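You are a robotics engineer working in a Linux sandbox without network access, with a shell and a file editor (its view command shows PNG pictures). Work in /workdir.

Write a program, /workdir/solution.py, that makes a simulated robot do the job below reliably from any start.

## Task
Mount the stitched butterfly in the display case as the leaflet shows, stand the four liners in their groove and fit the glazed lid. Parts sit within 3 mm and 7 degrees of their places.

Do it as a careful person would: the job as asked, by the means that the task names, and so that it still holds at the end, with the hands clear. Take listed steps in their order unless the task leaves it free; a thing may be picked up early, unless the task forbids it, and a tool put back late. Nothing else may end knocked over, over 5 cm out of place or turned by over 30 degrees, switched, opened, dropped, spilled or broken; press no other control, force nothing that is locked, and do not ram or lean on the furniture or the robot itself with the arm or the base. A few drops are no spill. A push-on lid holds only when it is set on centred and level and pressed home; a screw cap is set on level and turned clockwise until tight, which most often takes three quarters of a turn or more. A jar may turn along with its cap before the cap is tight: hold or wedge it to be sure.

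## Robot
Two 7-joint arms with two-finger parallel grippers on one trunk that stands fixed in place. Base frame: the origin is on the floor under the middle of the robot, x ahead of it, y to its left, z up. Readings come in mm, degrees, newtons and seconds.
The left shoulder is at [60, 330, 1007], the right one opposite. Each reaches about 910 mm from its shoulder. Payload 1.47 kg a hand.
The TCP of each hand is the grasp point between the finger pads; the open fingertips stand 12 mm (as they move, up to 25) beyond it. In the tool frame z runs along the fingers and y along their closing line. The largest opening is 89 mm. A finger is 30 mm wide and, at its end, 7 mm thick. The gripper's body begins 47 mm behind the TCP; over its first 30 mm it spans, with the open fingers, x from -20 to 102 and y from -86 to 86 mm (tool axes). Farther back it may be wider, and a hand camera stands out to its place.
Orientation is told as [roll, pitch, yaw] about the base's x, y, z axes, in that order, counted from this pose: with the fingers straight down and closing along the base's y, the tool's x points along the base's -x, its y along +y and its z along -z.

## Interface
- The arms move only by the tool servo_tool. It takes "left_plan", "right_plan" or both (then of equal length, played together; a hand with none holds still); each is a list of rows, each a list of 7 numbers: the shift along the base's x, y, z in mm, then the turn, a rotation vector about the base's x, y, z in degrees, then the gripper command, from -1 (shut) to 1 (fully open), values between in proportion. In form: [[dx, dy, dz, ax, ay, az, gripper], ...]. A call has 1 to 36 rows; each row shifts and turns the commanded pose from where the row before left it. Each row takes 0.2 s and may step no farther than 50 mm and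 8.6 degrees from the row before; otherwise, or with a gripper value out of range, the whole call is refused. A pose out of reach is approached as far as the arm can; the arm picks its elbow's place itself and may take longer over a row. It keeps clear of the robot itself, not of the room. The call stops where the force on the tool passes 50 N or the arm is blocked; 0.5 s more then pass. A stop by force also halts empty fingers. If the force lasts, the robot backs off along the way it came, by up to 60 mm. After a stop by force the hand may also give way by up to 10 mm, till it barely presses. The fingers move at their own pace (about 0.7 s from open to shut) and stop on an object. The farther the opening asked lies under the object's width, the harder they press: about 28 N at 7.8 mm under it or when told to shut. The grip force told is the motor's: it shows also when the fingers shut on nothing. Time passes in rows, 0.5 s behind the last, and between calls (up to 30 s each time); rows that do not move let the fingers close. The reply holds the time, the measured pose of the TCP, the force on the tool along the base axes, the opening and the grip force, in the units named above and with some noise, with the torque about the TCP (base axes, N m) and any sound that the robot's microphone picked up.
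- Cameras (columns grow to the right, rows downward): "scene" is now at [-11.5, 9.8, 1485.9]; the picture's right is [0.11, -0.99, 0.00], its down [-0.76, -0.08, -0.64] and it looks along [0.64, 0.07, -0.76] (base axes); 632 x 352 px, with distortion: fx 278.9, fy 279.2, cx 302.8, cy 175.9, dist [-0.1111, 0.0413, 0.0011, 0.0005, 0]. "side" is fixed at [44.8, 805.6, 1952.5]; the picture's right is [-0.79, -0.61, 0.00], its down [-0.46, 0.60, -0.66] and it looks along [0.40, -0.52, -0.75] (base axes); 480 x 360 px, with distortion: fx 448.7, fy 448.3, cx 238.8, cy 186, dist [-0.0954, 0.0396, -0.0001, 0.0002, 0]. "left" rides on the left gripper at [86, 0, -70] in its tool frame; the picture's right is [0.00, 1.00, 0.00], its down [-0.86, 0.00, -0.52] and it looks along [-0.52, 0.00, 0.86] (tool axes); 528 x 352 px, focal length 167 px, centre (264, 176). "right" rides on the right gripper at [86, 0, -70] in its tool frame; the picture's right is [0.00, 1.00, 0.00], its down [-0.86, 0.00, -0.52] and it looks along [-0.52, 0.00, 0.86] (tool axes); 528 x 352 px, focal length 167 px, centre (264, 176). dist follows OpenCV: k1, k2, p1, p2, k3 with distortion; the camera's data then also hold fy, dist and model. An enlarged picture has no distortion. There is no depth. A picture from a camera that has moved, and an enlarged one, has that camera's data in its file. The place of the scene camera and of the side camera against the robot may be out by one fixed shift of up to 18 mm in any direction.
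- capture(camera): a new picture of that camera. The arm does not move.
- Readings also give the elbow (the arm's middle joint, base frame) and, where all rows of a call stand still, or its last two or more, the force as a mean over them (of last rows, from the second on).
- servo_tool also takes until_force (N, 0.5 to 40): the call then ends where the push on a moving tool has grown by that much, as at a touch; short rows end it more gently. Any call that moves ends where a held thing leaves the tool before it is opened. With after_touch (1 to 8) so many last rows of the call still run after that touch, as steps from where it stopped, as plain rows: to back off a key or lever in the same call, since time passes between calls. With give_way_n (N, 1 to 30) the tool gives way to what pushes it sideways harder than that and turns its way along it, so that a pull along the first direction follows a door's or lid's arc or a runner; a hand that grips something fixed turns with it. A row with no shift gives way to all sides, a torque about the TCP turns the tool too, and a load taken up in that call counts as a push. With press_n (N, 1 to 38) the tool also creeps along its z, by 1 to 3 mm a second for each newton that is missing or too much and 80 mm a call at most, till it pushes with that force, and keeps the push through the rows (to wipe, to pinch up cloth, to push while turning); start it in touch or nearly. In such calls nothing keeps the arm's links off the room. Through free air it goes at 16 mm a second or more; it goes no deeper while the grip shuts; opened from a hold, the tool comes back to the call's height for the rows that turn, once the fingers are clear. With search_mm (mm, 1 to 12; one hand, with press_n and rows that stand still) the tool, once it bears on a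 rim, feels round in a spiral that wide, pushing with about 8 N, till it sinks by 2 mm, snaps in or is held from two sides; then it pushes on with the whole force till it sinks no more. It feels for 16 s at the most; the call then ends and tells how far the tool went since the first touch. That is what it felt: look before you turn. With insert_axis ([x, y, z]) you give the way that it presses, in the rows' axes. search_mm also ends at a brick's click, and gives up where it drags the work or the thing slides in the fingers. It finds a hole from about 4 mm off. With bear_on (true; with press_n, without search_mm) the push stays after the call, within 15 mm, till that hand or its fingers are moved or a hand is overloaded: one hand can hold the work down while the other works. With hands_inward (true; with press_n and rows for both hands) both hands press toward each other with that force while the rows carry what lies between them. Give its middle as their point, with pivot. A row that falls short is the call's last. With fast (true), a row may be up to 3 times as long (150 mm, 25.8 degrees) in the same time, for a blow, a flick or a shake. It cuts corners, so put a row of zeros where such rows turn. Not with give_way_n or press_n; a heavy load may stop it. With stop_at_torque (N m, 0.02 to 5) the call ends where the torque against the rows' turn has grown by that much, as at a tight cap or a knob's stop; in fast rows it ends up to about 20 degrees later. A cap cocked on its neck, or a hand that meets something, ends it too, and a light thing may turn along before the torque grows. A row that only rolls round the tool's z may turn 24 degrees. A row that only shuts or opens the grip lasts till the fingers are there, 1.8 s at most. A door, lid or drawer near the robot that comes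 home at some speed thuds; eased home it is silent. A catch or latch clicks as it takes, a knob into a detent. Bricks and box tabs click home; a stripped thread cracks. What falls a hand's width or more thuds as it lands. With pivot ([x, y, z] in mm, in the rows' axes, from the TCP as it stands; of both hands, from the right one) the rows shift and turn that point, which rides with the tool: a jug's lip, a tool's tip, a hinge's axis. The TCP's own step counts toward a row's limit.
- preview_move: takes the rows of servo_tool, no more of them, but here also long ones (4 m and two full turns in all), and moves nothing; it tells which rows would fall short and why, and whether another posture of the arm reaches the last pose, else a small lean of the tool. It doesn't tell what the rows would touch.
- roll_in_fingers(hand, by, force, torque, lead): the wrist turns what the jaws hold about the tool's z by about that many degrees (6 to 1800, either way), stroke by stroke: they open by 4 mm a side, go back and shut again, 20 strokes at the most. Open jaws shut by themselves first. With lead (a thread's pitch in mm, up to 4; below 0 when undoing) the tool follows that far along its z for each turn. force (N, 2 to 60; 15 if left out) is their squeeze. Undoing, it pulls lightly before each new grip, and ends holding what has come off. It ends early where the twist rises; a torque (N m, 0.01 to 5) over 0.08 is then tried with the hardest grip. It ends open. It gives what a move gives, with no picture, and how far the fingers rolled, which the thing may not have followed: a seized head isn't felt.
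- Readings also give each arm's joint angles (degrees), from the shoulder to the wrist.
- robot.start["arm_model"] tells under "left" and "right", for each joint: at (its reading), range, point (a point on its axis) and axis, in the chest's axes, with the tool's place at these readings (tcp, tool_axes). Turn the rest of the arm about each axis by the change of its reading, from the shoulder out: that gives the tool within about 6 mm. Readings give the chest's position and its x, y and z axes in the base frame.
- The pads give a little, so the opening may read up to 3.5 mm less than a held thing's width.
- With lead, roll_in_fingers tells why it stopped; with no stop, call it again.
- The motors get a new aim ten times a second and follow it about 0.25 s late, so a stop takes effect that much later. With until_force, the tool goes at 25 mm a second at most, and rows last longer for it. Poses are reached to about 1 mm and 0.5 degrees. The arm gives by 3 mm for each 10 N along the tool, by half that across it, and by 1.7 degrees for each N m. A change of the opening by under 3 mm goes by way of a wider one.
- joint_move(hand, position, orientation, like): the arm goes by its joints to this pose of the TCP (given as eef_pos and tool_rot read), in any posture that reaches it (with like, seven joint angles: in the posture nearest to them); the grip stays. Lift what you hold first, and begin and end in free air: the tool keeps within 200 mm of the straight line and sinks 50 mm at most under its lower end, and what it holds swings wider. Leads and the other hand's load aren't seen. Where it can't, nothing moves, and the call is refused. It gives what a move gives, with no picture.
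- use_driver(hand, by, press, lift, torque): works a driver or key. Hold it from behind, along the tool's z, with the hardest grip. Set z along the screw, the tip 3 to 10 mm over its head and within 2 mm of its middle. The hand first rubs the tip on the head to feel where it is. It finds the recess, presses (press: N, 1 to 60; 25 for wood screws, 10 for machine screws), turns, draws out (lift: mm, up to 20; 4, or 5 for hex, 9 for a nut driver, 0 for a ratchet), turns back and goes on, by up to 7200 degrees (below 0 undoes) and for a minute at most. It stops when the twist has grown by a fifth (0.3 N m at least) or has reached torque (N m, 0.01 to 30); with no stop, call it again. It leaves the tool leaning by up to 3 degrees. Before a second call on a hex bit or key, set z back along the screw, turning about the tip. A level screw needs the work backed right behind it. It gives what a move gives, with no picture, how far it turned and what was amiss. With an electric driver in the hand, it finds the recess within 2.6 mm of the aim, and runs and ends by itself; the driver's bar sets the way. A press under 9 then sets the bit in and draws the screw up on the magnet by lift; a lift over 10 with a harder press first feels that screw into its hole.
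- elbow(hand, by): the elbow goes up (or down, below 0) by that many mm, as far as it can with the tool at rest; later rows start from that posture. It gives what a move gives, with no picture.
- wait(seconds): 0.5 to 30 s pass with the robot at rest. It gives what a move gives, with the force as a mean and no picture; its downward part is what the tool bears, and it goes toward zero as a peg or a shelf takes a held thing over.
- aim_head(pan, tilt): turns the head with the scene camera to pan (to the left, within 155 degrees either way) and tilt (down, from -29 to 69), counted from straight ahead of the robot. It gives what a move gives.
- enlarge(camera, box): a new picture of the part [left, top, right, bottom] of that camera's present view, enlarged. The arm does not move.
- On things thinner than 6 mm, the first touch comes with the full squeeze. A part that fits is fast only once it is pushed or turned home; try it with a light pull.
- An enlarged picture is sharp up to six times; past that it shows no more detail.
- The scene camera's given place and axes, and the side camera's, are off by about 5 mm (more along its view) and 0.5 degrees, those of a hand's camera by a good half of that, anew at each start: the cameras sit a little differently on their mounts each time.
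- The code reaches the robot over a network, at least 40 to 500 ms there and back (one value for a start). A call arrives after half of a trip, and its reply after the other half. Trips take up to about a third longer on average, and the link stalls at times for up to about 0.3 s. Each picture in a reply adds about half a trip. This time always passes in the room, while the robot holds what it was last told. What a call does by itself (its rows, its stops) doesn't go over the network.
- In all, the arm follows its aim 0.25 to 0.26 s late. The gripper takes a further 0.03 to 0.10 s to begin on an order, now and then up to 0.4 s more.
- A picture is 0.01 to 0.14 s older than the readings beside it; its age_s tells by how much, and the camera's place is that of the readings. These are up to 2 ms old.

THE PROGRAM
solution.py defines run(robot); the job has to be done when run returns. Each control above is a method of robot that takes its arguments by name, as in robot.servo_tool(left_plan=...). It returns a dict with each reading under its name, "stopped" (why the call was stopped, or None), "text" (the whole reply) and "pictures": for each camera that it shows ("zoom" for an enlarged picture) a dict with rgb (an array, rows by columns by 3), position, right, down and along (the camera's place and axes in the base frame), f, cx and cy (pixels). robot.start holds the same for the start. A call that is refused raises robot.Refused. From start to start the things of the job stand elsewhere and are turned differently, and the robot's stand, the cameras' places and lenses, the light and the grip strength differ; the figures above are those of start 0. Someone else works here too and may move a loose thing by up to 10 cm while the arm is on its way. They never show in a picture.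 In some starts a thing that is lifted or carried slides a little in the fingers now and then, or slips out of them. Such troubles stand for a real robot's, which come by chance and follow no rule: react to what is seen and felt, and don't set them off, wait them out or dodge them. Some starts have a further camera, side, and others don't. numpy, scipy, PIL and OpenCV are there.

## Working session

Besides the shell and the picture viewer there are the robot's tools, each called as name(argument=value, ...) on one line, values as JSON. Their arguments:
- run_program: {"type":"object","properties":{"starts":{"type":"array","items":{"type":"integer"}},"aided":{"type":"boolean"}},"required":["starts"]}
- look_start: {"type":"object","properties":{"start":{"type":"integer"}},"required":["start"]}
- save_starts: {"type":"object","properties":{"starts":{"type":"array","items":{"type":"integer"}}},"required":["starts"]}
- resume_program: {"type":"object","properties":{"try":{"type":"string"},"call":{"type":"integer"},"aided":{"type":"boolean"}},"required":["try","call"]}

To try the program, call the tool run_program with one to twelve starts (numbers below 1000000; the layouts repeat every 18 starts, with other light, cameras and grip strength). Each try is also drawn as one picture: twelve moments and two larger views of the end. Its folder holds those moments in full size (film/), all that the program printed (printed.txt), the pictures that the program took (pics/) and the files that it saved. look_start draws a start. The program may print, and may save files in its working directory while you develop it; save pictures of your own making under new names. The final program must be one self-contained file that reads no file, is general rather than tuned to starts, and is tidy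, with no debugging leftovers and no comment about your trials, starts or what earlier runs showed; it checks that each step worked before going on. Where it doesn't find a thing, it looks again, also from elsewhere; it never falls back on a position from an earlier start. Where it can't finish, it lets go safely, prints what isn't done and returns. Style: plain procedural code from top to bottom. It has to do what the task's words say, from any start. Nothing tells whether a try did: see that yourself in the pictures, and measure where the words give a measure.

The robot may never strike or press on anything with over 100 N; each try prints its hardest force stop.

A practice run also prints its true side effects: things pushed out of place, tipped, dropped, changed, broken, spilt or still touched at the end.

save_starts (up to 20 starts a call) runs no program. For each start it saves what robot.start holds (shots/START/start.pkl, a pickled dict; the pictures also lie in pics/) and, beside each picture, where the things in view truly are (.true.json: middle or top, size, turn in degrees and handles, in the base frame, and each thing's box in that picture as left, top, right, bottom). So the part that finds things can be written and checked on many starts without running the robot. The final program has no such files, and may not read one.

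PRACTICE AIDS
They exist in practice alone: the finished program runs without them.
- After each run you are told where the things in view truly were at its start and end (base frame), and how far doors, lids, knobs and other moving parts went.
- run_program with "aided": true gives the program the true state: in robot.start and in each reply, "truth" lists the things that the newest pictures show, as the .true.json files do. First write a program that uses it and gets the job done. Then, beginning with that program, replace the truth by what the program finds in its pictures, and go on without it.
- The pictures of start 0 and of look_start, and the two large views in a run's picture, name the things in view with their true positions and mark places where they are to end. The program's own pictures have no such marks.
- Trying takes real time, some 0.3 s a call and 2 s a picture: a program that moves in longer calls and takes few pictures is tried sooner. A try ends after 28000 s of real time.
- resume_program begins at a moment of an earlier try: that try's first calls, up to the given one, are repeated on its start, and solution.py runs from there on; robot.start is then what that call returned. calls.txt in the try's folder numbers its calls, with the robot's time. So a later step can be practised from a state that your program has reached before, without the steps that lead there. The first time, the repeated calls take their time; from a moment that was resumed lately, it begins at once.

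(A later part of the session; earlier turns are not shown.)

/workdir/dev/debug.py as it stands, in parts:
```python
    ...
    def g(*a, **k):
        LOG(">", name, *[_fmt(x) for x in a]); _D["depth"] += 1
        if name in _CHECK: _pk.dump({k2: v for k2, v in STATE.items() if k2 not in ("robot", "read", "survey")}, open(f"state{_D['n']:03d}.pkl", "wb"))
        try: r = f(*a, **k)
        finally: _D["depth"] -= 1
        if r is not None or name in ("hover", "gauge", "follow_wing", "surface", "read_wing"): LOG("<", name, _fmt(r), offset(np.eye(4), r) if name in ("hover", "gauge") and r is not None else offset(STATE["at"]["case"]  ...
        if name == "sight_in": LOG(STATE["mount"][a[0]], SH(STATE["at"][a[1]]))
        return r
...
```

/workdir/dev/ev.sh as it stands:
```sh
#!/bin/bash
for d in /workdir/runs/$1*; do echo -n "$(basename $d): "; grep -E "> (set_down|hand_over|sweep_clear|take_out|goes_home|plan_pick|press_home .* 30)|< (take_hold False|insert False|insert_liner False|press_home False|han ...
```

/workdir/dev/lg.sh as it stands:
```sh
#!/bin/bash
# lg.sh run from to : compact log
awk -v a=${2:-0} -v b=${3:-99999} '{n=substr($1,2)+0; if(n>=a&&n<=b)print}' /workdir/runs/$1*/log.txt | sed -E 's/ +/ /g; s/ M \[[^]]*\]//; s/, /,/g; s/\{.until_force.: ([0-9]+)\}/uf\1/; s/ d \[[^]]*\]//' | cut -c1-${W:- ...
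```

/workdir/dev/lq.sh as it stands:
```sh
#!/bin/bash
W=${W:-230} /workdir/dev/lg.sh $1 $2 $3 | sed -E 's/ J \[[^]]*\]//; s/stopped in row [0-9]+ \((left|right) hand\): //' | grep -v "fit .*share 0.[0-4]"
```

run_program(starts=[500,501,502,503,504,505,506,507,508,509,510,511])

```text
start 500: the program ran to its end; ended at 776 s after 549 calls; force stops 0; side effects: none; picture: runs/037_start500/film.png
truly, at the start (base frame, mm): display case middle [725.0, 82.0, 756.0], turned -90.0 degrees; hind wing middle [543.0, 243.0, 755.0], turned -91.0 degrees; fore wing middle [716.0, 261.0, 753.0], turned 0.0 degrees; hind wing middle [545.0, 375.0, 755.0], turned -91.0 degrees; fore wing middle [637.0, 360.0, 759.0], turned -91.0 degrees; butterfly body middle [547.0, 309.0, 763.0], turned -91.0 degrees; long liner middle [612.0, 65.0, 763.0], turned -90.0 degrees; long liner middle [576.0, 65.0, 763.0], turned -90.0 degrees; short liner middle [540.0, 65.0, 763.0], turned -90.0 degrees; short liner middle [504.0, 65.0, 763.0], turned -90.0 degrees; glazed lid middle [595.0, -196.0, 754.0], turned -102.0 degrees; wing board middle [590.0, 309.0, 747.0], turned -91.0 degrees; liner block middle [558.0, 65.0, 747.0], turned -90.0 degrees
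truly, at the end (base frame, mm): display case middle [726.0, 79.0, 756.0], turned -90.0 degrees; hind wing middle [706.0, 104.0, 755.0], turned -90.0 degrees; fore wing middle [749.0, 116.0, 759.0], turned -90.0 degrees; hind wing middle [706.0, 55.0, 755.0], turned -90.0 degrees; fore wing middle [749.0, 42.0, 759.0], turned -90.0 degrees; butterfly body middle [722.0, 80.0, 763.0], turned -90.0 degrees; long liner middle [792.0, 79.0, 763.0], turned -90.0 degrees; long liner middle [659.0, 79.0, 763.0], turned -90.0 degrees; short liner middle [725.0, 161.0, 763.0], turned 0.0 degrees; short liner middle [725.0, -2.0, 763.0], turned 0.0 degrees; glazed lid middle [726.0, 80.0, 786.0], turned -90.0 degrees; wing board middle [590.0, 308.0, 747.0], turned -90.0 degrees
calls 549 real 1026 sim 775.9 mounted 10

start 501: the program ran to its end; ended at 802 s after 521 calls; force stops 0; side effects: none; picture: runs/037_start501/film.png
truly, at the start (base frame, mm): display case middle [573.0, 121.0, 756.0], turned -88.0 degrees; hind wing middle [381.0, 274.0, 755.0], turned -88.0 degrees; fore wing middle [473.0, 292.0, 759.0], turned -88.0 degrees; hind wing middle [378.0, 406.0, 755.0], turned -88.0 degrees; fore wing middle [470.0, 394.0, 759.0], turned -88.0 degrees; butterfly body middle [568.0, 305.0, 757.0], turned 53.0 degrees; long liner middle [460.0, 113.0, 763.0], turned -90.0 degrees; long liner middle [424.0, 113.0, 763.0], turned -90.0 degrees; short liner middle [388.0, 113.0, 763.0], turned -90.0 degrees; short liner middle [352.0, 113.0, 763.0], turned -90.0 degrees; glazed lid middle [476.0, -174.0, 754.0], turned 88.0 degrees; wing board middle [426.0, 342.0, 747.0], turned -88.0 degrees; embroidery hoop middle [654.0, 388.0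, 744.0], turned -20.0 degrees; liner block middle [406.0, 113.0, 747.0], turned -90.0 degrees; lint roller middle [610.0, 610.0, 766.0], turned -85.0 degrees; sponge middle [700.0, 560.0, 756.0]
truly, at the end (base frame, mm): display case middle [571.0, 118.0, 756.0], turned -88.0 degrees; hind wing middle [551.0, 142.0, 755.0], turned -88.0 degrees; fore wing middle [593.0, 156.0, 759.0], turned -88.0 degrees; hind wing middle [553.0, 93.0, 755.0], turned -88.0 degrees; fore wing middle [596.0, 82.0, 759.0], turned -87.0 degrees; butterfly body middle [568.0, 118.0, 763.0], turned -88.0 degrees; long liner middle [638.0, 120.0, 763.0], turned 92.0 degrees; long liner middle [505.0, 116.0, 763.0], turned -88.0 degrees; short liner middle [568.0, 200.0, 763.0], turned 2.0 degrees; short liner middle [574.0, 36.0, 763.0], turned 2.0 degrees; glazed lid middle [572.0, 119.0, 786.0], turned 92.0 degrees; wing board middle [426.0, 341.0, 747.0], turned -88.0 degrees; lint roller middle [610.0, 610.0, 766.0], turned -85.0 degrees; embroidery hoop middle [654.0, 388.0, 744.0], turned -20.0 degrees; liner block middle [405.0, 113.0, 747.0], turned -90.0 degrees; pattern sheet middle [640.0, -635.0, 740.0]
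calls 521 real 1053 sim 802.2 mounted 10

start 502: the program ran to its end; ended at 1137 s after 628 calls; force stops 0; side effects: none; picture: runs/037_start502/film.png
truly, at the start (base frame, mm): display case middle [678.0, 19.0, 756.0], turned -91.0 degrees; hind wing middle [484.0, 209.0, 755.0], turned -92.0 degrees; fore wing middle [666.0, 169.0, 753.0], turned -27.0 degrees; hind wing middle [490.0, 341.0, 755.0], turned -92.0 degrees; fore wing middle [581.0, 322.0, 759.0], turned -92.0 degrees; butterfly body middle [490.0, 275.0, 763.0], turned -92.0 degrees; long liner middle [561.0, -49.0, 763.0], turned -93.0 degrees; long liner middle [525.0, -47.0, 763.0], turned -93.0 degrees; short liner middle [489.0, -44.0, 763.0], turned -93.0 degrees; short liner middle [453.0, -42.0, 763.0], turned -93.0 degrees; glazed lid middle [559.0, -323.0, 754.0], turned -178.0 degrees; liner block middle [507.0, -46.0, 747.0], turned -93.0 degrees; wing board middle [533.0, 273.0, 747.0], turned -92.0 degrees
truly, at the end (base frame, mm): display case middle [677.0, 18.0, 756.0], turned -91.0 degrees; hind wing middle [657.0, 43.0, 755.0], turned -91.0 degrees; fore wing middle [701.0, 55.0, 759.0], turned -91.0 degrees; hind wing middle [657.0, -6.0, 755.0], turned -91.0 degrees; fore wing middle [700.0, -19.0, 759.0], turned -91.0 degrees; butterfly body middle [674.0, 19.0, 763.0], turned -91.0 degrees; long liner middle [744.0, 17.0, 763.0], turned -91.0 degrees; long liner middle [610.0, 19.0, 763.0], turned -91.0 degrees; short liner middle [678.0, 100.0, 763.0], turned -1.0 degrees; short liner middle [675.0, -63.0, 763.0], turned 179.0 degrees; glazed lid middle [677.0, 19.0, 786.0], turned -91.0 degrees; wing board middle [533.0, 273.0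, 747.0], turned -92.0 degrees; lint roller middle [710.0, 510.0, 766.0], turned -85.0 degrees
calls 628 real 1337 sim 1136.7 mounted 10

start 503: the program ran to its end; ended at 911 s after 594 calls; force stops 0; side effects: none; picture: runs/037_start503/film.png
truly, at the start (base frame, mm): display case middle [580.0, 3.0, 756.0], turned -92.0 degrees; hind wing middle [392.0, 189.0, 755.0], turned -86.0 degrees; fore wing middle [483.0, 210.0, 759.0], turned -86.0 degrees; hind wing middle [383.0, 321.0, 755.0], turned -86.0 degrees; fore wing middle [476.0, 312.0, 759.0], turned -86.0 degrees; butterfly body middle [567.0, 249.0, 757.0], turned -130.0 degrees; long liner middle [466.0, 19.0, 763.0], turned -88.0 degrees; long liner middle [430.0, 18.0, 763.0], turned -88.0 degrees; short liner middle [394.0, 17.0, 763.0], turned -88.0 degrees; short liner middle [358.0, 16.0, 763.0], turned -88.0 degrees; glazed lid middle [440.0, -256.0, 754.0], turned 51.0 degrees; wing board middle [434.0, 258.0, 747.0], turned -86.0 degrees; liner block middle [412.0, 18.0, 747.0], turned -88.0 degrees; embroidery hoop middle [654.0, 288.0, 744.0], turned -20.0 degrees; lint roller middle [610.0, 510.0, 766.0], turned -85.0 degrees; butterfly leaflet middle [780.0, 15.0, 873.0], turned -90.0 degrees
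truly, at the end (base frame, mm): display case middle [579.0, -9.0, 756.0], turned -92.0 degrees; hind wing middle [560.0, 16.0, 755.0], turned -92.0 degrees; fore wing middle [603.0, 27.0, 759.0], turned -92.0 degrees; hind wing middle [558.0, -33.0, 755.0], turned -92.0 degrees; fore wing middle [601.0, -47.0, 759.0], turned -92.0 degrees; butterfly body middle [575.0, -9.0, 763.0], turned -92.0 degrees; long liner middle [645.0, -12.0, 763.0], turned -92.0 degrees; long liner middle [512.0, -7.0, 763.0], turned -92.0 degrees; short liner middle [581.0, 72.0, 763.0], turned -2.0 degrees; short liner middle [575.0, -91.0, 763.0], turned -2.0 degrees; glazed lid middle [579.0, -8.0, 786.0], turned 88.0 degrees; wing board middle [434.0, 258.0, 747.0], turned -86.0 degrees; lint roller middle [610.0, 510.0, 766.0], turned -85.0 degrees; embroidery hoop middle [654.0, 288.0, 744.0], turned -20.0 degrees; sponge middle [700.0, 460.0, 756.0]
calls 594 real 1154 sim 911.0 mounted 10

start 504: the program ran to its end; ended at 758 s after 526 calls; force stops 0; side effects: none; picture: runs/037_start504/film.png
truly, at the start (base frame, mm): display case middle [782.0, 17.0, 756.0], turned -92.0 degrees; hind wing middle [571.0, 218.0, 755.0], turned -106.0 degrees; fore wing middle [664.0, 208.0, 759.0], turned -106.0 degrees; hind wing middle [607.0, 346.0, 755.0], turned -106.0 degrees; fore wing middle [692.0, 306.0, 759.0], turned -106.0 degrees; butterfly body middle [751.0, 273.0, 745.0], turned 165.0 degrees; long liner middle [663.0, 25.0, 763.0], turned -90.0 degrees; long liner middle [627.0, 25.0, 763.0], turned -90.0 degrees; short liner middle [591.0, 24.0, 763.0], turned -90.0 degrees; short liner middle [555.0, 24.0, 763.0], turned -90.0 degrees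; glazed lid middle [633.0, -229.0, 754.0], turned -155.0 degrees; wing board middle [634.0, 269.0, 747.0], turned -106.0 degrees; liner block middle [609.0, 25.0, 747.0], turned -90.0 degrees; lint roller middle [810.0, 510.0, 766.0], turned -85.0 degrees; embroidery hoop middle [854.0, 288.0, 744.0], turned -20.0 degrees; sponge middle [900.0, 460.0, 756.0]
truly, at the end (base frame, mm): display case middle [781.0, 16.0, 756.0], turned -92.0 degrees; hind wing middle [761.0, 41.0, 755.0], turned -91.0 degrees; fore wing middle [805.0, 52.0, 759.0], turned -91.0 degrees; hind wing middle [760.0, -9.0, 755.0], turned -92.0 degrees; fore wing middle [803.0, -22.0, 759.0], turned -92.0 degrees; butterfly body middle [777.0, 16.0, 763.0], turned -91.0 degrees; long liner middle [848.0, 13.0, 763.0], turned -92.0 degrees; long liner middle [714.0, 17.0, 763.0], turned -91.0 degrees; short liner middle [782.0, 97.0, 763.0], turned -1.0 degrees; short liner middle [778.0, -66.0, 763.0], turned -2.0 degrees; glazed lid middle [781.0, 16.0, 786.0], turned -92.0 degrees; wing board middle [634.0, 270.0, 747.0], turned -106.0 degrees
truly, parts that move: top drawer unit drawer slides from 0 (shut) to 455 (open) mm: 0 at the start, 0 to 0 on the way, 0 at the end
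calls 526 real 991 sim 757.9 mounted 10

start 505: the program ran to its end; ended at 78 s after 46 calls; force stops 0; side effects: none; picture: runs/037_start505/film.png
truly, at the start (base frame, mm): display case middle [737.0, -51.0, 756.0], turned -89.0 degrees; hind wing middle [540.0, 151.0, 755.0], turned -94.0 degrees; fore wing middle [633.0, 160.0, 759.0], turned -94.0 degrees; hind wing middle [548.0, 283.0, 755.0], turned -94.0 degrees; fore wing middle [639.0, 262.0, 759.0], turned -94.0 degrees; butterfly body middle [547.0, 217.0, 763.0], turned -94.0 degrees; long liner middle [613.0, -69.0, 763.0], turned -90.0 degrees; long liner middle [577.0, -69.0, 763.0], turned -90.0 degrees; short liner middle [541.0, -69.0, 763.0], turned -90.0 degrees; short liner middle [505.0, -69.0, 763.0], turned -90.0 degrees; glazed lid middle [617.0, -308.0, 754.0], turned 100.0 degrees; liner block middle [559.0, -69.0, 747.0], turned -90.0 degrees; wing board middle [590.0, 214.0, 747.0], turned -94.0 degrees
truly, at the end (base frame, mm): display case middle [737.0, -51.0, 756.0], turned -89.0 degrees; hind wing middle [540.0, 151.0, 755.0], turned -94.0 degrees; fore wing middle [633.0, 160.0, 759.0], turned -94.0 degrees; hind wing middle [548.0, 283.0, 755.0], turned -94.0 degrees; fore wing middle [639.0, 262.0, 759.0], turned -94.0 degrees; butterfly body middle [547.0, 217.0, 763.0], turned -94.0 degrees; long liner middle [613.0, -69.0, 763.0], turned -90.0 degrees; long liner middle [577.0, -69.0, 763.0], turned -90.0 degrees; short liner middle [541.0, -69.0, 763.0], turned -90.0 degrees; short liner middle [505.0, -69.0, 763.0], turned -90.0 degrees; glazed lid middle [569.0, -282.0, 754.0], turned 99.0 degrees; wing board middle [590.0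, 214.0, 747.0], turned -94.0 degrees
Stopped, because the right camera's pictures don't agree
Not mounted: left hind wing, right hind wing, left fore wing, right fore wing, body, far liner, near liner, left liner, right liner, lid
calls 46 real 73 sim 78.3 mounted 0

start 506: the program ran to its end; ended at 758 s after 542 calls; force stops 0; side effects: none; picture: runs/037_start506/film.png
truly, at the start (base frame, mm): display case middle [676.0, -83.0, 756.0], turned -91.0 degrees; hind wing middle [662.0, 185.0, 750.0], turned 25.0 degrees; fore wing middle [563.0, 115.0, 759.0], turned -92.0 degrees; hind wing middle [475.0, 235.0, 755.0], turned -92.0 degrees; fore wing middle [566.0, 217.0, 759.0], turned -92.0 degrees; butterfly body middle [657.0, 99.0, 757.0], turned 146.0 degrees; long liner middle [562.0, -85.0, 763.0], turned -90.0 degrees; long liner middle [526.0, -85.0, 763.0], turned -90.0 degrees; short liner middle [490.0, -85.0, 763.0], turned -90.0 degrees; short liner middle [454.0, -85.0, 763.0], turned -90.0 degrees; glazed lid middle [576.0, -390.0, 754.0], turned -93.0 degrees; liner block middle [508.0, -85.0, 747.0], turned -90.0 degrees; wing board middle [519.0, 167.0, 747.0], turned -92.0 degrees
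truly, at the end (base frame, mm): display case middle [675.0, -86.0, 756.0], turned -92.0 degrees; hind wing middle [656.0, -61.0, 755.0], turned -92.0 degrees; fore wing middle [700.0, -50.0, 759.0], turned -92.0 degrees; hind wing middle [654.0, -110.0, 755.0], turned -92.0 degrees; fore wing middle [697.0, -123.0, 759.0], turned -92.0 degrees; butterfly body middle [672.0, -86.0, 763.0], turned -92.0 degrees; long liner middle [742.0, -88.0, 763.0], turned -92.0 degrees; long liner middle [608.0, -84.0, 763.0], turned -92.0 degrees; short liner middle [677.0, -4.0, 763.0], turned -2.0 degrees; short liner middle [673.0, -168.0, 763.0], turned -2.0 degrees; glazed lid middle [676.0, -86.0, 786.0], turned -92.0 degrees; wing board middle [520.0, 166.0, 747.0], turned -92.0 degrees; lint roller middle [710.0, 410.0, 766.0], turned -85.0 degrees
calls 542 real 965 sim 758.1 mounted 10

start 507: the program ran to its end; ended at 818 s after 488 calls; force stops 0; side effects: none; picture: runs/037_start507/film.png
truly, at the start (base frame, mm): display case middle [731.0, -27.0, 756.0], turned -90.0 degrees; hind wing middle [538.0, 122.0, 755.0], turned -83.0 degrees; fore wing middle [628.0, 148.0, 759.0], turned -83.0 degrees; hind wing middle [523.0, 254.0, 755.0], turned -83.0 degrees; fore wing middle [616.0, 249.0, 759.0], turned -83.0 degrees; butterfly body middle [534.0, 188.0, 763.0], turned -83.0 degrees; long liner middle [608.0, -50.0, 763.0], turned -97.0 degrees; long liner middle [572.0, -46.0, 763.0], turned -97.0 degrees; short liner middle [536.0, -41.0, 763.0], turned -97.0 degrees; short liner middle [501.0, -36.0, 763.0], turned -97.0 degrees; glazed lid middle [599.0, -339.0, 754.0], turned -109.0 degrees; wing board middle [576.0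, 193.0, 747.0], turned -83.0 degrees; liner block middle [554.0, -43.0, 747.0], turned -97.0 degrees
truly, at the end (base frame, mm): display case middle [732.0, -28.0, 756.0], turned -91.0 degrees; hind wing middle [712.0, -3.0, 755.0], turned -91.0 degrees; fore wing middle [756.0, 9.0, 759.0], turned -91.0 degrees; hind wing middle [712.0, -52.0, 755.0], turned -91.0 degrees; fore wing middle [755.0, -64.0, 759.0], turned -91.0 degrees; butterfly body middle [729.0, -27.0, 763.0], turned -90.0 degrees; long liner middle [799.0, -28.0, 763.0], turned -91.0 degrees; long liner middle [665.0, -27.0, 763.0], turned -91.0 degrees; short liner middle [732.0, 54.0, 763.0], turned -1.0 degrees; short liner middle [731.0, -110.0, 763.0], turned -1.0 degrees; glazed lid middle [732.0, -27.0, 786.0], turned -91.0 degrees; wing board middle [576.0, 193.0, 747.0], turned -83.0 degrees
calls 488 real 1034 sim 818.2 mounted 10

start 508: the program ran to its end; ended at 677 s after 499 calls; force stops 0; side effects: none; picture: runs/037_start508/film.png
truly, at the start (base frame, mm): display case middle [672.0, -53.0, 756.0], turned -88.0 degrees; hind wing middle [491.0, 133.0, 755.0], turned -95.0 degrees; fore wing middle [656.0, 137.0, 753.0], turned 168.0 degrees; hind wing middle [503.0, 265.0, 755.0], turned -95.0 degrees; fore wing middle [593.0, 242.0, 759.0], turned -95.0 degrees; butterfly body middle [500.0, 199.0, 763.0], turned -95.0 degrees; long liner middle [562.0, -35.0, 763.0], turned -90.0 degrees; long liner middle [526.0, -35.0, 763.0], turned -90.0 degrees; short liner middle [490.0, -35.0, 763.0], turned -90.0 degrees; short liner middle [454.0, -35.0, 763.0], turned -90.0 degrees; glazed lid middle [562.0, -374.0, 754.0], turned -97.0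 degrees; liner block middle [508.0, -35.0, 747.0], turned -90.0 degrees; wing board middle [543.0, 195.0, 747.0], turned -95.0 degrees
truly, at the end (base frame, mm): display case middle [672.0, -65.0, 756.0], turned -89.0 degrees; hind wing middle [652.0, -40.0, 755.0], turned -88.0 degrees; fore wing middle [695.0, -28.0, 759.0], turned -89.0 degrees; hind wing middle [652.0, -90.0, 755.0], turned -89.0 degrees; fore wing middle [696.0, -101.0, 759.0], turned -89.0 degrees; butterfly body middle [668.0, -64.0, 763.0], turned -89.0 degrees; long liner middle [739.0, -63.0, 763.0], turned -89.0 degrees; long liner middle [605.0, -66.0, 763.0], turned -89.0 degrees; short liner middle [671.0, 17.0, 763.0], turned 1.0 degrees; short liner middle [673.0, -146.0, 763.0], turned 1.0 degrees; glazed lid middle [673.0, -64.0, 786.0], turned -89.0 degrees; wing board middle [542.0, 195.0, 747.0], turned -95.0 degrees; lint roller middle [710.0, 460.0, 766.0], turned -85.0 degrees
calls 499 real 887 sim 677.0 mounted 10

start 509: the program ran to its end; ended at 698 s after 487 calls; force stops 0; side effects: none; picture: runs/037_start509/film.png
truly, at the start (base frame, mm): display case middle [623.0, -95.0, 756.0], turned -90.0 degrees; hind wing middle [416.0, 78.0, 755.0], turned -88.0 degrees; fore wing middle [507.0, 96.0, 759.0], turned -88.0 degrees; hind wing middle [412.0, 210.0, 755.0], turned -88.0 degrees; fore wing middle [504.0, 198.0, 759.0], turned -88.0 degrees; butterfly body middle [417.0, 144.0, 763.0], turned -88.0 degrees; long liner middle [511.0, -79.0, 763.0], turned -92.0 degrees; long liner middle [475.0, -78.0, 763.0], turned -92.0 degrees; short liner middle [439.0, -77.0, 763.0], turned -92.0 degrees; short liner middle [403.0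, -76.0, 763.0], turned -92.0 degrees; glazed lid middle [476.0, -320.0, 754.0], turned -17.0 degrees; wing board middle [460.0, 145.0, 747.0], turned -88.0 degrees; liner block middle [457.0, -78.0, 747.0], turned -92.0 degrees; embroidery hoop middle [704.0, 188.0, 744.0], turned -20.0 degrees; lint roller middle [660.0, 410.0, 766.0], turned -85.0 degrees
truly, at the end (base frame, mm): display case middle [623.0, -97.0, 756.0], turned -90.0 degrees; hind wing middle [604.0, -72.0, 755.0], turned -90.0 degrees; fore wing middle [647.0, -60.0, 759.0], turned -90.0 degrees; hind wing middle [603.0, -121.0, 755.0], turned -90.0 degrees; fore wing middle [647.0, -134.0, 759.0], turned -90.0 degrees; butterfly body middle [620.0, -97.0, 763.0], turned -90.0 degrees; long liner middle [690.0, -97.0, 763.0], turned -90.0 degrees; long liner middle [557.0, -97.0, 763.0], turned -90.0 degrees; short liner middle [623.0, -15.0, 763.0], turned 0.0 degrees; short liner middle [623.0, -179.0, 763.0], turned 0.0 degrees; glazed lid middle [624.0, -96.0, 786.0], turned -90.0 degrees; lint roller middle [660.0, 410.0, 766.0], turned -85.0 degrees; wing board middle [460.0, 146.0, 747.0], turned -89.0 degrees
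calls 487 real 904 sim 697.7 mounted 10

start 510: the program ran to its end; ended at 711 s after 507 calls; force stops 0; side effects: none; picture: runs/037_start510/film.png
truly, at the start (base frame, mm): display case middle [637.0, 65.0, 756.0], turned -90.0 degrees; hind wing middle [432.0, 220.0, 755.0], turned -86.0 degrees; fore wing middle [614.0, 254.0, 753.0], turned 91.0 degrees; hind wing middle [422.0, 351.0, 755.0], turned -86.0 degrees; fore wing middle [514.0, 344.0, 759.0], turned -86.0 degrees; butterfly body middle [430.0, 286.0, 763.0], turned -86.0 degrees; long liner middle [527.0, 39.0, 763.0], turned -90.0 degrees; long liner middle [491.0, 39.0, 763.0], turned -90.0 degrees; short liner middle [455.0, 39.0, 763.0], turned -90.0 degrees; short liner middle [419.0, 39.0, 763.0], turned -90.0 degrees; glazed lid middle [490.0, -260.0, 754.0], turned -41.0 degrees; liner block middle [473.0, 39.0, 747.0], turned -90.0 degrees; wing board middle [473.0, 289.0, 747.0], turned -86.0 degrees
truly, at the end (base frame, mm): display case middle [636.0, 65.0, 756.0], turned -90.0 degrees; hind wing middle [616.0, 90.0, 755.0], turned -90.0 degrees; fore wing middle [659.0, 102.0, 759.0], turned -90.0 degrees; hind wing middle [616.0, 41.0, 755.0], turned -90.0 degrees; fore wing middle [659.0, 29.0, 759.0], turned -91.0 degrees; butterfly body middle [633.0, 65.0, 763.0], turned -90.0 degrees; long liner middle [703.0, 65.0, 763.0], turned -90.0 degrees; long liner middle [569.0, 66.0, 763.0], turned -90.0 degrees; short liner middle [635.0, 147.0, 763.0], turned 0.0 degrees; short liner middle [636.0, -17.0, 763.0], turned 0.0 degrees; glazed lid middle [637.0, 66.0, 786.0], turned -90.0 degrees; wing board middle [472.0, 290.0, 747.0], turned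 -86.0 degrees; lint roller middle [660.0, 560.0, 766.0], turned -85.0 degrees
truly, parts that move: teal iron dial turns from 0 (shut) to 270 (open) degrees: 0 at the start, 0 to 0 on the way, 0 at the end
calls 507 real 935 sim 710.6 mounted 10

start 511: the program ran to its end; ended at 670 s after 489 calls; force stops 1, the hardest at 50 N; side effects: none; picture: runs/037_start511/film.png
truly, at the start (base frame, mm): display case middle [631.0, 4.0, 756.0], turned -94.0 degrees; hind wing middle [441.0, 174.0, 755.0], turned -81.0 degrees; fore wing middle [619.0, 234.0, 753.0], turned -148.0 degrees; hind wing middle [421.0, 304.0, 755.0], turned -81.0 degrees; fore wing middle [515.0, 304.0, 759.0], turned -81.0 degrees; butterfly body middle [435.0, 240.0, 763.0], turned -81.0 degrees; long liner middle [512.0, 15.0, 763.0], turned -90.0 degrees; long liner middle [476.0, 15.0, 763.0], turned -90.0 degrees; short liner middle [440.0, 15.0, 763.0], turned -90.0 degrees; short liner middle [404.0, 15.0, 763.0], turned -90.0 degrees; glazed lid middle [507.0, -248.0, 754.0], turned 104.0 degrees; wing board middle [477.0, 246.0, 747.0], turned -81.0 degrees; liner block middle [458.0, 15.0, 747.0], turned -90.0 degrees; embroidery hoop middle [704.0, 289.0, 744.0], turned -20.0 degrees; lint roller middle [660.0, 510.0, 766.0], turned -85.0 degrees; butterfly leaflet middle [830.0, 15.0, 873.0], turned -90.0 degrees
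truly, at the end (base frame, mm): display case middle [629.0, -5.0, 756.0], turned -94.0 degrees; hind wing middle [611.0, 21.0, 755.0], turned -94.0 degrees; fore wing middle [655.0, 30.0, 759.0], turned -94.0 degrees; hind wing middle [608.0, -28.0, 755.0], turned -93.0 degrees; fore wing middle [650.0, -43.0, 759.0], turned -93.0 degrees; butterfly body middle [626.0, -5.0, 763.0], turned -93.0 degrees; long liner middle [696.0, -9.0, 763.0], turned -94.0 degrees; long liner middle [563.0, -1.0, 763.0], turned -94.0 degrees; short liner middle [634.0, 76.0, 763.0], turned -3.0 degrees; short liner middle [624.0, -87.0, 763.0], turned -4.0 degrees; glazed lid middle [629.0, -5.0, 786.0], turned 86.0 degrees; wing board middle [477.0, 246.0, 747.0], turned -81.0 degrees; lint roller middle [660.0, 510.0, 766.0], turned -85.0 degrees
calls 489 real 890 sim 669.8 mounted 10
```

```bash
cd /workdir/dev; ./ev.sh 037
```

```text
037_start500: 267 goes_home body;267 press_home body;305 press_home Lhind;308 press_home Rhind;311 press_home Lfore;314 press_home Rfore;
037_start501: 296 insert False;297 set_down far;311 plan_pick far;
037_start502: 384 goes_home Lliner;384 press_home Lliner R30;389 plan_pick Lliner;399 hand_over Lliner;412 hand_over Lliner;463 insert False;464 set_down Rliner;478 plan_pick Rliner;486 SLIP;486 set_down Rliner;495 plan_pick Rliner;505 SLIP;506 insert False;507 set_down Rliner;518 plan_pick Rliner;
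037_start503: 275 goes_home body;275 press_home body;316 press_home Lhind;319 press_home Rhind;322 press_home Lfore;325 press_home Rfore;474 insert_liner False;486 insert_liner False;
037_start504: 233 plan_pick body;243 hand_over body;256 hand_over body;
037_start505: 
037_start506: 203 SLIP;204 insert False;205 set_down Rfore;220 plan_pick Rfore;416 SLIP;417 insert False;418 set_down Rliner;429 plan_pick Rliner;
037_start507: 
037_start508: 
037_start509: 
037_start510: 
037_start511: 
```

```bash
cd /workdir/dev; W=170 ./lg.sh 037_start505 0 50 | sed -E 's/ J \[[^]]*\]//' | head -90; grep -m1 -n "stops so far" /workdir/runs/037_start511/log.txt | cut -c1-400
```

```text
[1] . aim_head t 1.2
[2] . capture t 1.2
[2] > make_room
[3] . joint_move [-21.0,-31.1,0.8,136.8,0.3,74.5,-20.4] (359.8,439.8,1019.8|-90.1,0.2) t 4.7
[4] . joint_move [-21.5,-31.6,1.1,137.1,0.7,74.2,-20.7] (359.9,-439.4,1020.4|-90.0,0.3) t 7.8
[5] > measure_table
[5] > find_large lid right [ 580. -350.]
[6] . r 7 [ 159.6 130.3 -103.4] g89 (520.1,-310.1,916.1|-89.8,17.6) F [0.3,0.1,1.2] w 88.5 0.1
[7] fit lid [7] (619.2,-309.9,733.2|-80.6,0.0) share 0.96
[7] < find_large (619.2,-309.9,733.2|-80.6,0.0) 
[7] > feel right (544.7,-322.2,761.2|-80.6,0.0) 4 12
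[8] . r 5 [ 24.6 -12.1 -116.3] g0 (543.9,-320.6,798.9|-80.8,0.1) F [0.1,0.4,-0.2] w 0.2 15.9
[9] . r 15 [ 0.8 -1.6 -27.1] g0 uf4 (546.0,-322.1,780.0|-80.9,0.1) F [-0.2,0.0,0.3] w 0.2 14.5 stopped in row 13 (right hand): TOUCH
[9] < feel -5.53 
[10] . r 3 [ 0. 0. 40.] g0 (545.2,-322.9,820.1|-80.9,0.0) F [0.1,0.7,0.1] w 0.2 16.6
[10] > calibrate right lid
[11] . joint_move [-20.9,-30.8,0.8,138.6,0.2,72.4,-20.5] (360.6,439.9,1007.5|-90.2,0.3) t 17.7
[12] . r 12 [46.6 58.2 93.8] g89 (591.2,-264.8,912.6|-149.8,10.3) F [-0.6,1.2,0.2] w 88.2 0.1
[14] . r 10 [-28.3 -46.2 -85.1] g89 (564.0,-311.1,827.4|-89.8,0.4) F [-0.2,-0.8,0.2] w 88.2 0.0
[16] . r 10 [ 21.2 -59.9 23.7] g89 (585.3,-371.2,851.8|-30.4,11.9) F [0.7,0.7,-0.2] w 88.2 0.1
[18] . r 14 [ 62.5 -15.5 -43.4] g89 (647.3,-387.5,807.6|30.3,39.9) F [-0.2,-0.7,0.1] w 88.2 0.1
[19] fit lid [13] (623.5,-310.2,727.7|-81.5,0.0) share 0.01
[19] fit lid [15] (623.5,-310.2,727.7|-81.5,0.0) share 0.02
[19] fit lid [17] (623.5,-310.2,727.7|-81.5,0.0) share 0.02
[19] fit lid [19] (623.5,-310.2,727.7|-81.5,0.0) share 0.05
[19] > find_large lid right [ 619.21 -309.94 747.23]
[20] . r 20 [-108.6 76.5 102.7] g89 (540.9,-311.5,910.9|-90.2,18.3) F [0.0,-0.8,-0.1] w 88.2 0.1
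[21] fit lid [21] (570.9,-283.1,732.5|-81.5,0.0) share 0.93
[21] < find_large (570.9,-283.1,732.5|-81.5,0.0) 
[22] . r 10 [ 2.6 73.6 2. ] g89 (542.2,-238.5,913.0|-149.9,10.0) F [0.4,-0.2,-0.3] w 88.2 0.0
[24] . r 10 [-27.6 -45.7 -86.2] g89 (513.9,-283.6,827.2|-89.9,0.4) F [1.0,0.2,-0.6] w 88.2 0.0
[26] . r 11 [ 23. -60.6 23.2] g89 (537.6,-343.8,849.9|-30.1,12.0) F [0.1,-0.8,-0.3] w 88.2 0.1
[27] . elbow [-62.4,15.3,57.9,129.8,-3.2,37.1,-63.4] (538.0,-344.0,849.8|-30.1,12.0) t 44.7
[29] . r 14 [ 79.5 -17.7 -42.2] g89 (617.5,-363.3,804.6|30.0,40.1) F [-0.6,-0.7,0.0] w 88.2 0.1
[30] fit lid [23] (568.3,-282.8,727.7|-76.9,0.0) share 0.97
[30] fit lid [25] (568.3,-282.8,727.7|-77.0,0.0) share 0.07
[30] fit lid [28] (568.3,-282.8,727.7|-76.9,0.0) share 0.98
[30] fit lid [30] (568.3,-282.8,727.7|-77.0,0.0) share 0.53
[30] > find_large lid right [ 570.92 -283.14 746.49]
[31] . r 20 [-127.1 79.1 104.9] g89 (490.5,-282.0,913.7|-89.9,18.2) F [0.7,0.3,0.7] w 88.2 0.1
[32] fit lid [32] (571.1,-283.2,732.9|-81.5,0.0) share 0.97
[32] < find_large (571.1,-283.2,732.9|-81.5,0.0) 
[33] . joint_move [-21.6,-31.0,1.2,138.7,0.7,72.5,-20.7] (359.7,-439.7,1007.9|-90.0,0.2) t 57.4
[34] . r 10 [184. 201.7 -94.7] g89 (544.6,-238.0,911.3|-150.0,10.4) F [-0.1,-0.2,-0.3] w 88.2 0.1
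[36] . r 10 [-29.8 -46.3 -84.1] g89 (512.9,-283.5,828.7|-89.8,0.1) F [0.2,0.1,0.0] w 88.2 0.2
[38] . r 10 [ 24.2 -60.8 22. ] g89 (538.0,-345.9,851.6|-30.1,11.9) F [-0.5,0.0,0.0] w 88.2 0.1
[40] . r 14 [ 79.7 -15.8 -43.6] g89 (618.9,-362.2,806.8|29.8,40.0) F [0.4,0.9,0.7] w 88.2 0.0
[41] fit lid [35] (568.2,-282.9,727.7|-77.9,0.0) share 0.97
[41] fit lid [37] (568.2,-282.9,727.7|-77.9,0.0) share 0.07
[41] fit lid [39] (568.2,-282.9,727.7|-77.9,0.0) share 0.98
[41] fit lid [41] (568.2,-282.9,727.7|-77.9,0.0) share 0.64
[41] > find_large lid right [ 571.13 -283.21 746.86]
[42] . r 20 [-128.3 77.9 103.1] g89 (489.8,-284.7,910.5|-89.9,18.1) F [1.0,0.3,0.0] w 88.2 0.0
[43] fit lid [43] (570.8,-283.4,732.9|-81.5,0.0) share 0.96
[43] < find_large (570.8,-283.4,732.9|-81.5,0.0) 
[44] . l 1 [0. 0. 0.] g89 (360.3,440.0,1007.8|-90.2,0.2) F [0.6,-0.5,-0.3] w 88.6 0.1
[45] . r 1 [0. 0. 0.] g89 (489.6,-284.2,910.5|-89.9,18.1) F [0.1,0.7,0.2] w 88.2 0.1
[46] . joint_move [-21.6,-30.9,1.2,138.6,0.9,72.6,-20.9] (360.3,-439.6,1007.6|-90.0,0.4) t 78.3
387:[251]      . l 15 [  0.1   0.4 -26.5] g0 {'until_force': 15} (590.0,-3.3,804.4|-93.3,0.3) F [-0.5, 0.6, 1.6] M [0.02, 0.02, 0.0] w 0.1 22.1 J [20, 41, 15, 86, -12, 54, 36] stops so far: 1, the hardest at 50 N stopped in row 10 (left hand): the force on the tool passed its limit at 50 N (the readings are from after the stop); the commanded pose is now the measured one
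```

```bash
cd /workdir/dev; W=190 ./lq.sh 037_start511 240 256; for d in /workdir/runs/0{21,26,33,34,37}*; do grep -m1 "< feel" $d/log.txt | awk '{printf "%s ", $4}'; done; echo; grep -m1 -B6 "stops so far" /workdir/runs/026_start307/log.txt | sed -E 's/ +/ /g; s/ M \[[^]]*\]//; s/ J \[[^]]*\]//' | cut -c1-220
```

```text
[240] . l 4 [13. 0.3 -1.2] g1 (589.2,-1.0,804.3|-93.3,0.1) F [-0.6,0.4,0.1] w 10.5 28.1
[241] . l 3 [ 0.1 -0.9 0.6] g1 (589.1,-2.3,805.5|-93.3,0.1) F [-0.2,0.5,-0.5] w 10.5 28.2
[242] . l 3 [ 0.2 0.4 -0.6] g1 (589.0,-2.4,804.2|-93.3,0.1) F [0.6,1.0,0.3] w 10.5 28.0
[243] . l 3 [0.3 0.5 0.7] g1 (590.1,-1.2,805.4|-93.3,0.1) F [0.1,0.2,-0.1] w 10.0 27.4
[244] . l 3 [-0.8 -0.7 -0.5] g1 (589.1,-2.5,804.3|-93.8,0.1) F [-0.8,-0.6,0.8] w 10.0 28.2
[245] . l 3 [0.2 0.6 0.6] g1 (589.2,-1.7,805.3|-93.3,0.1) F [0.5,0.5,0.8] w 10.0 27.8
[246] . l 7 [ 0. 0. -9.9] g1 uf20 (588.9,-2.1,796.4|-93.3,0.1) F [-0.7,0.5,1.7] w 10.0 28.4
[247] . l 1 [0. 0. 0.] g1 (588.9,-2.1,796.3|-93.3,0.1) F [-1.4,0.4,3.0] w 10.0 27.9
[247] < insert True 
[248] . l 3 [0. 0. 0.] g15 (589.2,-1.8,796.2|-93.3,0.2) F [0.6,1.0,2.8] w 14.8 0.0
[249] . l 5 [ 0. 0. 35.] g15 (588.6,-0.8,831.2|-93.3,0.2) F [-0.5,-0.1,0.0] w 15.1 0.1
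[249] > press_home body left
[249] > feel left (589.1,-2.0,780.0|-93.3,0.0) 15 9
[250] . l 2 [ 0.5 -1.2 -15.6] g0 (589.0,-2.4,814.6|-93.3,0.4) F [0.2,-0.3,1.0] w 0.1 22.4
[251] . l 15 [ 0.1 0.4 -26.5] g0 uf15 (590.0,-3.3,804.4|-93.3,0.3) F [-0.5,0.6,1.6] w 0.1 22.1 stops so far: 1,the hardest at 50 N th
[251] < feel 0.10 
[252] . l 3 [ 0. 0. 35.] g0 (590.4,-4.2,839.4|-93.3,0.3) F [0.3,-0.1,0.8] w 0.1 21.7 stops so far: 1,the hardest at 50 N
[252] < press_home True 
[252] > is_seated body left
[253] fit case [253] (589.1,-2.5,740.0|-93.3,0.0) share 0.98
[255] fit case [255] (589.1,-2.5,740.0|-93.3,0.0) share 0.97
[255] < is_seated True [-0.47 -0.56 -0. -0. 0.63 0.65]
[255] > look_over
[255] > find_large case left [586.38 -5.21 740. ]
[256] . l 4 [-80.9 0.7 78.3] g89 (508.5,-2.7,920.0|-90.2,18.3) F [0.2,-0.4,-0.6] w 88.9 0.0 stops so far: 1,the hardest at 50 N
1.16 -0.36 -6.08 -1.56 2.83 3.05 10.01 0.49 6.65 2.00 -2.83 2.20 4.77 0.98 3.32 8.66 -1.04 1.31 1.07 4.59 0.18 2.92 -1.13 7.34 2.62 3.43 3.80 -4.58 2.14 -1.67 3.09 -3.85 3.23 3.98 -5.14 3.66 1.70 -5.53 1.70 3.82 2.75 -3.69 2.93 1.06 
[224] . l 3 [ 0.5 1.9 -0.4] g1 (560.5,-77.4,804.8|-88.8,0.4) F [1.0, 0.1, 0.0] w 9.9 24.9
[225] . l 3 [-0.5 -0.5 -0.2] g1 (559.4,-77.0,804.9|-89.3,0.3) F [-0.1, 0.2, 0.0] w 9.9 25.0
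[226] . l 3 [ 0.6 -0.9 -0.3] g1 (560.5,-78.2,804.8|-88.8,0.4) F [-0.5, 0.5, 0.1] w 9.9 24.8
[227] . l 3 [-0.5 0.3 -0.2] g1 (559.7,-77.0,804.5|-89.3,0.4) F [-0.5, 0.2, -0.5] w 9.9 25.1
[228] . l 3 [ 0.3 -0.9 0.1] g1 (560.2,-79.3,804.3|-88.8,0.3) F [-0.6, 0.2, -0.3] w 9.9 24.7
[229] . l 7 [ 0. 0. -9.2] g1 {'until_force': 20} (561.0,-79.6,800.9|-88.8,0.3) F [-2.7, 3.0, 9.1] w 9.9 24.7
[230] . l 5 [0. 0. 0.] g1 {'press_n': 12, 'search_mm': 2} (561.4,-78.2,796.8|-88.8,0.3) F [0.1, -0.5, 1.0] w 9.9 25.4 stops so far: 1, the hardest at 50 N stopped in row 5 (left hand): the force on the tool passed its li
```

```bash
cd /workdir/dev; W=170 ./lq.sh 037_start500 250 322 | grep -v "^\[[0-9]*\] \. l" | head -80
```

```text
[253] < insert True 
[255] > press_home body left
[255] > feel left (561.4,53.5,779.9|-90.9,0.0) 15 9
[257] < feel 0.40 
[258] < press_home True 
[258] > is_seated body left
[259] fit case [259] (564.3,50.7,739.9|-91.5,0.0) share 0.89
[259] fit case [259] (564.6,60.2,739.9|-91.3,0.0) share 0.58
[261] fit case [261] (564.3,50.8,739.9|-91.5,0.0) share 0.89
[261] fit case [261] (564.1,41.5,739.9|-91.7,0.0) share 0.54
[261] fit case [261] (564.6,60.2,739.9|-91.3,0.0) share 0.56
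[261] < is_seated False [-0.79 -4. 0.01 -0.02 3.26 -2.6 ]
[261] > find_part [body]
[263] > identify_body (563.4,50.6,739.9|-180.0,0.0) pic
[267] < identify_body [body,(563.8,51.0,746.9|-90.5,0.0)] 
[267] > goes_home body
[267] > press_home body left 30
[267] > feel left (564.3,50.8,779.9|-164.3,0.0) 15 30
[269] < feel 0.30 
[270] < press_home True 
[270] < goes_home True 
[270] > look_over
[270] > find_large case left [556.52 56.78 739.9 ]
[272] fit case [272] (565.3,50.7,739.9|-91.6,0.0) share 0.98
[272] < find_large (565.3,50.7,739.9|-91.6,0.0) 
[274] > is_seated left hind wing left
[275] fit case [275] (565.2,50.9,739.9|-91.6,0.0) share 0.99
[277] fit case [277] (565.2,50.9,739.9|-91.6,0.0) share 1.00
[277] < is_seated False [-0.73 -0.19 0.31 -6. 1.33 0.32]
[277] > is_seated right hind wing left
[278] fit case [278] (565.2,50.9,739.9|-91.6,0.0) share 0.99
[280] fit case [280] (565.2,50.9,739.9|-91.6,0.0) share 1.00
[280] < is_seated False [-0.32 -0.24 1.69 -6.1 0.95 0.36]
[280] > is_seated left fore wing left
[281] fit case [281] (565.2,50.9,739.9|-91.6,0.0) share 0.99
[283] fit case [283] (565.2,50.9,739.9|-91.6,0.0) share 1.00
[283] < is_seated False [-0.2 0.42 2.3 0.43 7.31 0.56]
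[283] > is_seated right fore wing left
[284] fit case [284] (565.2,50.9,739.9|-91.6,0.0) share 0.99
[286] fit case [286] (565.2,50.9,739.9|-91.6,0.0) share 0.99
[286] < is_seated False [-0.12 0.17 2.15 0.64 -5.99 -1.1 ]
[286] > is_seated body left
[287] fit case [287] (565.2,50.9,739.9|-91.6,0.0) share 1.00
[289] fit case [289] (565.2,50.9,739.9|-91.6,0.0) share 1.00
[289] < is_seated True [ 0.24 -0.59 0. 0. -0.24 0.79]
[289] > find_large case left [556.52 56.78 739.9 ]
[291] fit case [291] (565.2,50.7,739.9|-91.6,0.0) share 0.97
[291] < find_large (565.2,50.7,739.9|-91.6,0.0) 
[293] > is_seated left hind wing left
[294] fit case [294] (565.4,50.7,739.9|-91.6,0.0) share 1.00
[296] fit case [296] (565.4,50.7,739.9|-91.6,0.0) share 1.00
[296] < is_seated False [-0.56 -0.52 0.88 -6.78 1.28 0.31]
[296] > is_seated right hind wing left
[297] fit case [297] (565.4,50.7,739.9|-91.6,0.0) share 1.00
[299] fit case [299] (565.4,50.7,739.9|-91.6,0.0) share 1.00
[299] < is_seated False [-0.04 -0.3 1.36 -6.22 0.06 0.35]
[299] > is_seated left fore wing left
[300] fit case [300] (565.4,50.7,739.9|-91.6,0.0) share 1.00
[302] fit case [302] (565.4,50.7,739.9|-91.6,0.0) share 1.00
[302] < is_seated False [-0.17 0.34 2.51 0.34 7.32 0.65]
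[302] > is_seated right fore wing left
[303] fit case [303] (565.4,50.7,739.9|-91.6,0.0) share 1.00
[305] fit case [305] (565.4,50.7,739.9|-91.6,0.0) share 1.00
[305] < is_seated False [ 0.07 -0.1 2.11 0.21 -6.41 -1.26]
[305] > press_home left hind wing left 30
[305] > feel left (547.2,76.0,764.9|-120.0,0.0) 15 30
[307] < feel 0.20 
[308] < press_home True 
[308] > press_home right hind wing left 30
[308] > feel left (545.9,26.4,764.9|-120.0,0.0) 15 30
[310] < feel 0.10 
[311] < press_home True 
[311] > press_home left fore wing left 30
[311] > feel left (589.0,88.2,771.9|-120.0,0.0) 15 30
[313] < feel 0.70 
[314] < press_home True 
[314] > press_home right fore wing left 30
[314] > feel left (587.0,11.9,771.9|-119.7,0.0) 15 30
[316] < feel 0.50 
[317] < press_home True 
```

```bash
cd /workdir/dev; python3 - <<'EOF'
import glob,re,numpy as np,collections
R=collections.defaultdict(list)
for d in sorted(glob.glob('/workdir/runs/03[347]*')):
    prev={}
    for l in open(d+'/log.txt'):
        m=re.search(r'\. ([lr]) (\d+) \[([^]]*)\] g(\d+) (\{[^}]*\})? ?\(([-\d.]+),([-\d.]+),([-\d.]+)\|.* F \[([^]]*)\]',l)
        if '> press_home' in l: nm=l.split('press_home ')[1].split()[-2]
        if not m: continue
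        h,n,dz,z=m.group(1),int(m.group(2)),float(m.group(3).split()[2]),float(m.group(8))
        s=re.search(r'stopped in row (\d+)',l)
        if m.group(5) and "'until_force': 15" in m.group(5) and dz<-15 and s:
            R[nm].append((z-(prev[h]+dz*int(s.group(1))/n),float(m.group(9).split(',')[2])))
        prev[h]=z
for k,v in R.items(): v=np.array(v); print(k,len(v),np.percentile(v[:,0],[0,10,50,90,100]).round(1),np.percentile(v[:,1],[0,50,100]))
EOF
grep -h "hardest at" /workdir/runs/*/log.txt | grep -o "hardest at [0-9]* N" | sort | uniq -c
```

```text
body 31 [ 6.   7.5 10.9 12.8 14.5] [-0.1  1.2  2.5]
liner 122 [ 7.6  9.4 11.2 13.  14.9] [-0.7  1.1  2.9]
lid 120 [ 5.7  7.4 10.6 12.7 14.6] [-0.6   0.85  2.3 ]
right 2 [ 9.   9.3 10.8 12.3 12.7] [0.5  0.75 1.  ]
left 30 [ 8.4  9.4 10.7 12.4 13.4] [-0.1  1.   2.2]
wing 92 [ 7.1  9.  11.  13.1 15.1] [-0.4  0.8  4.2]
    575 hardest at 50 N
     94 hardest at 52 N
    102 hardest at 53 N
    327 hardest at 54 N
```

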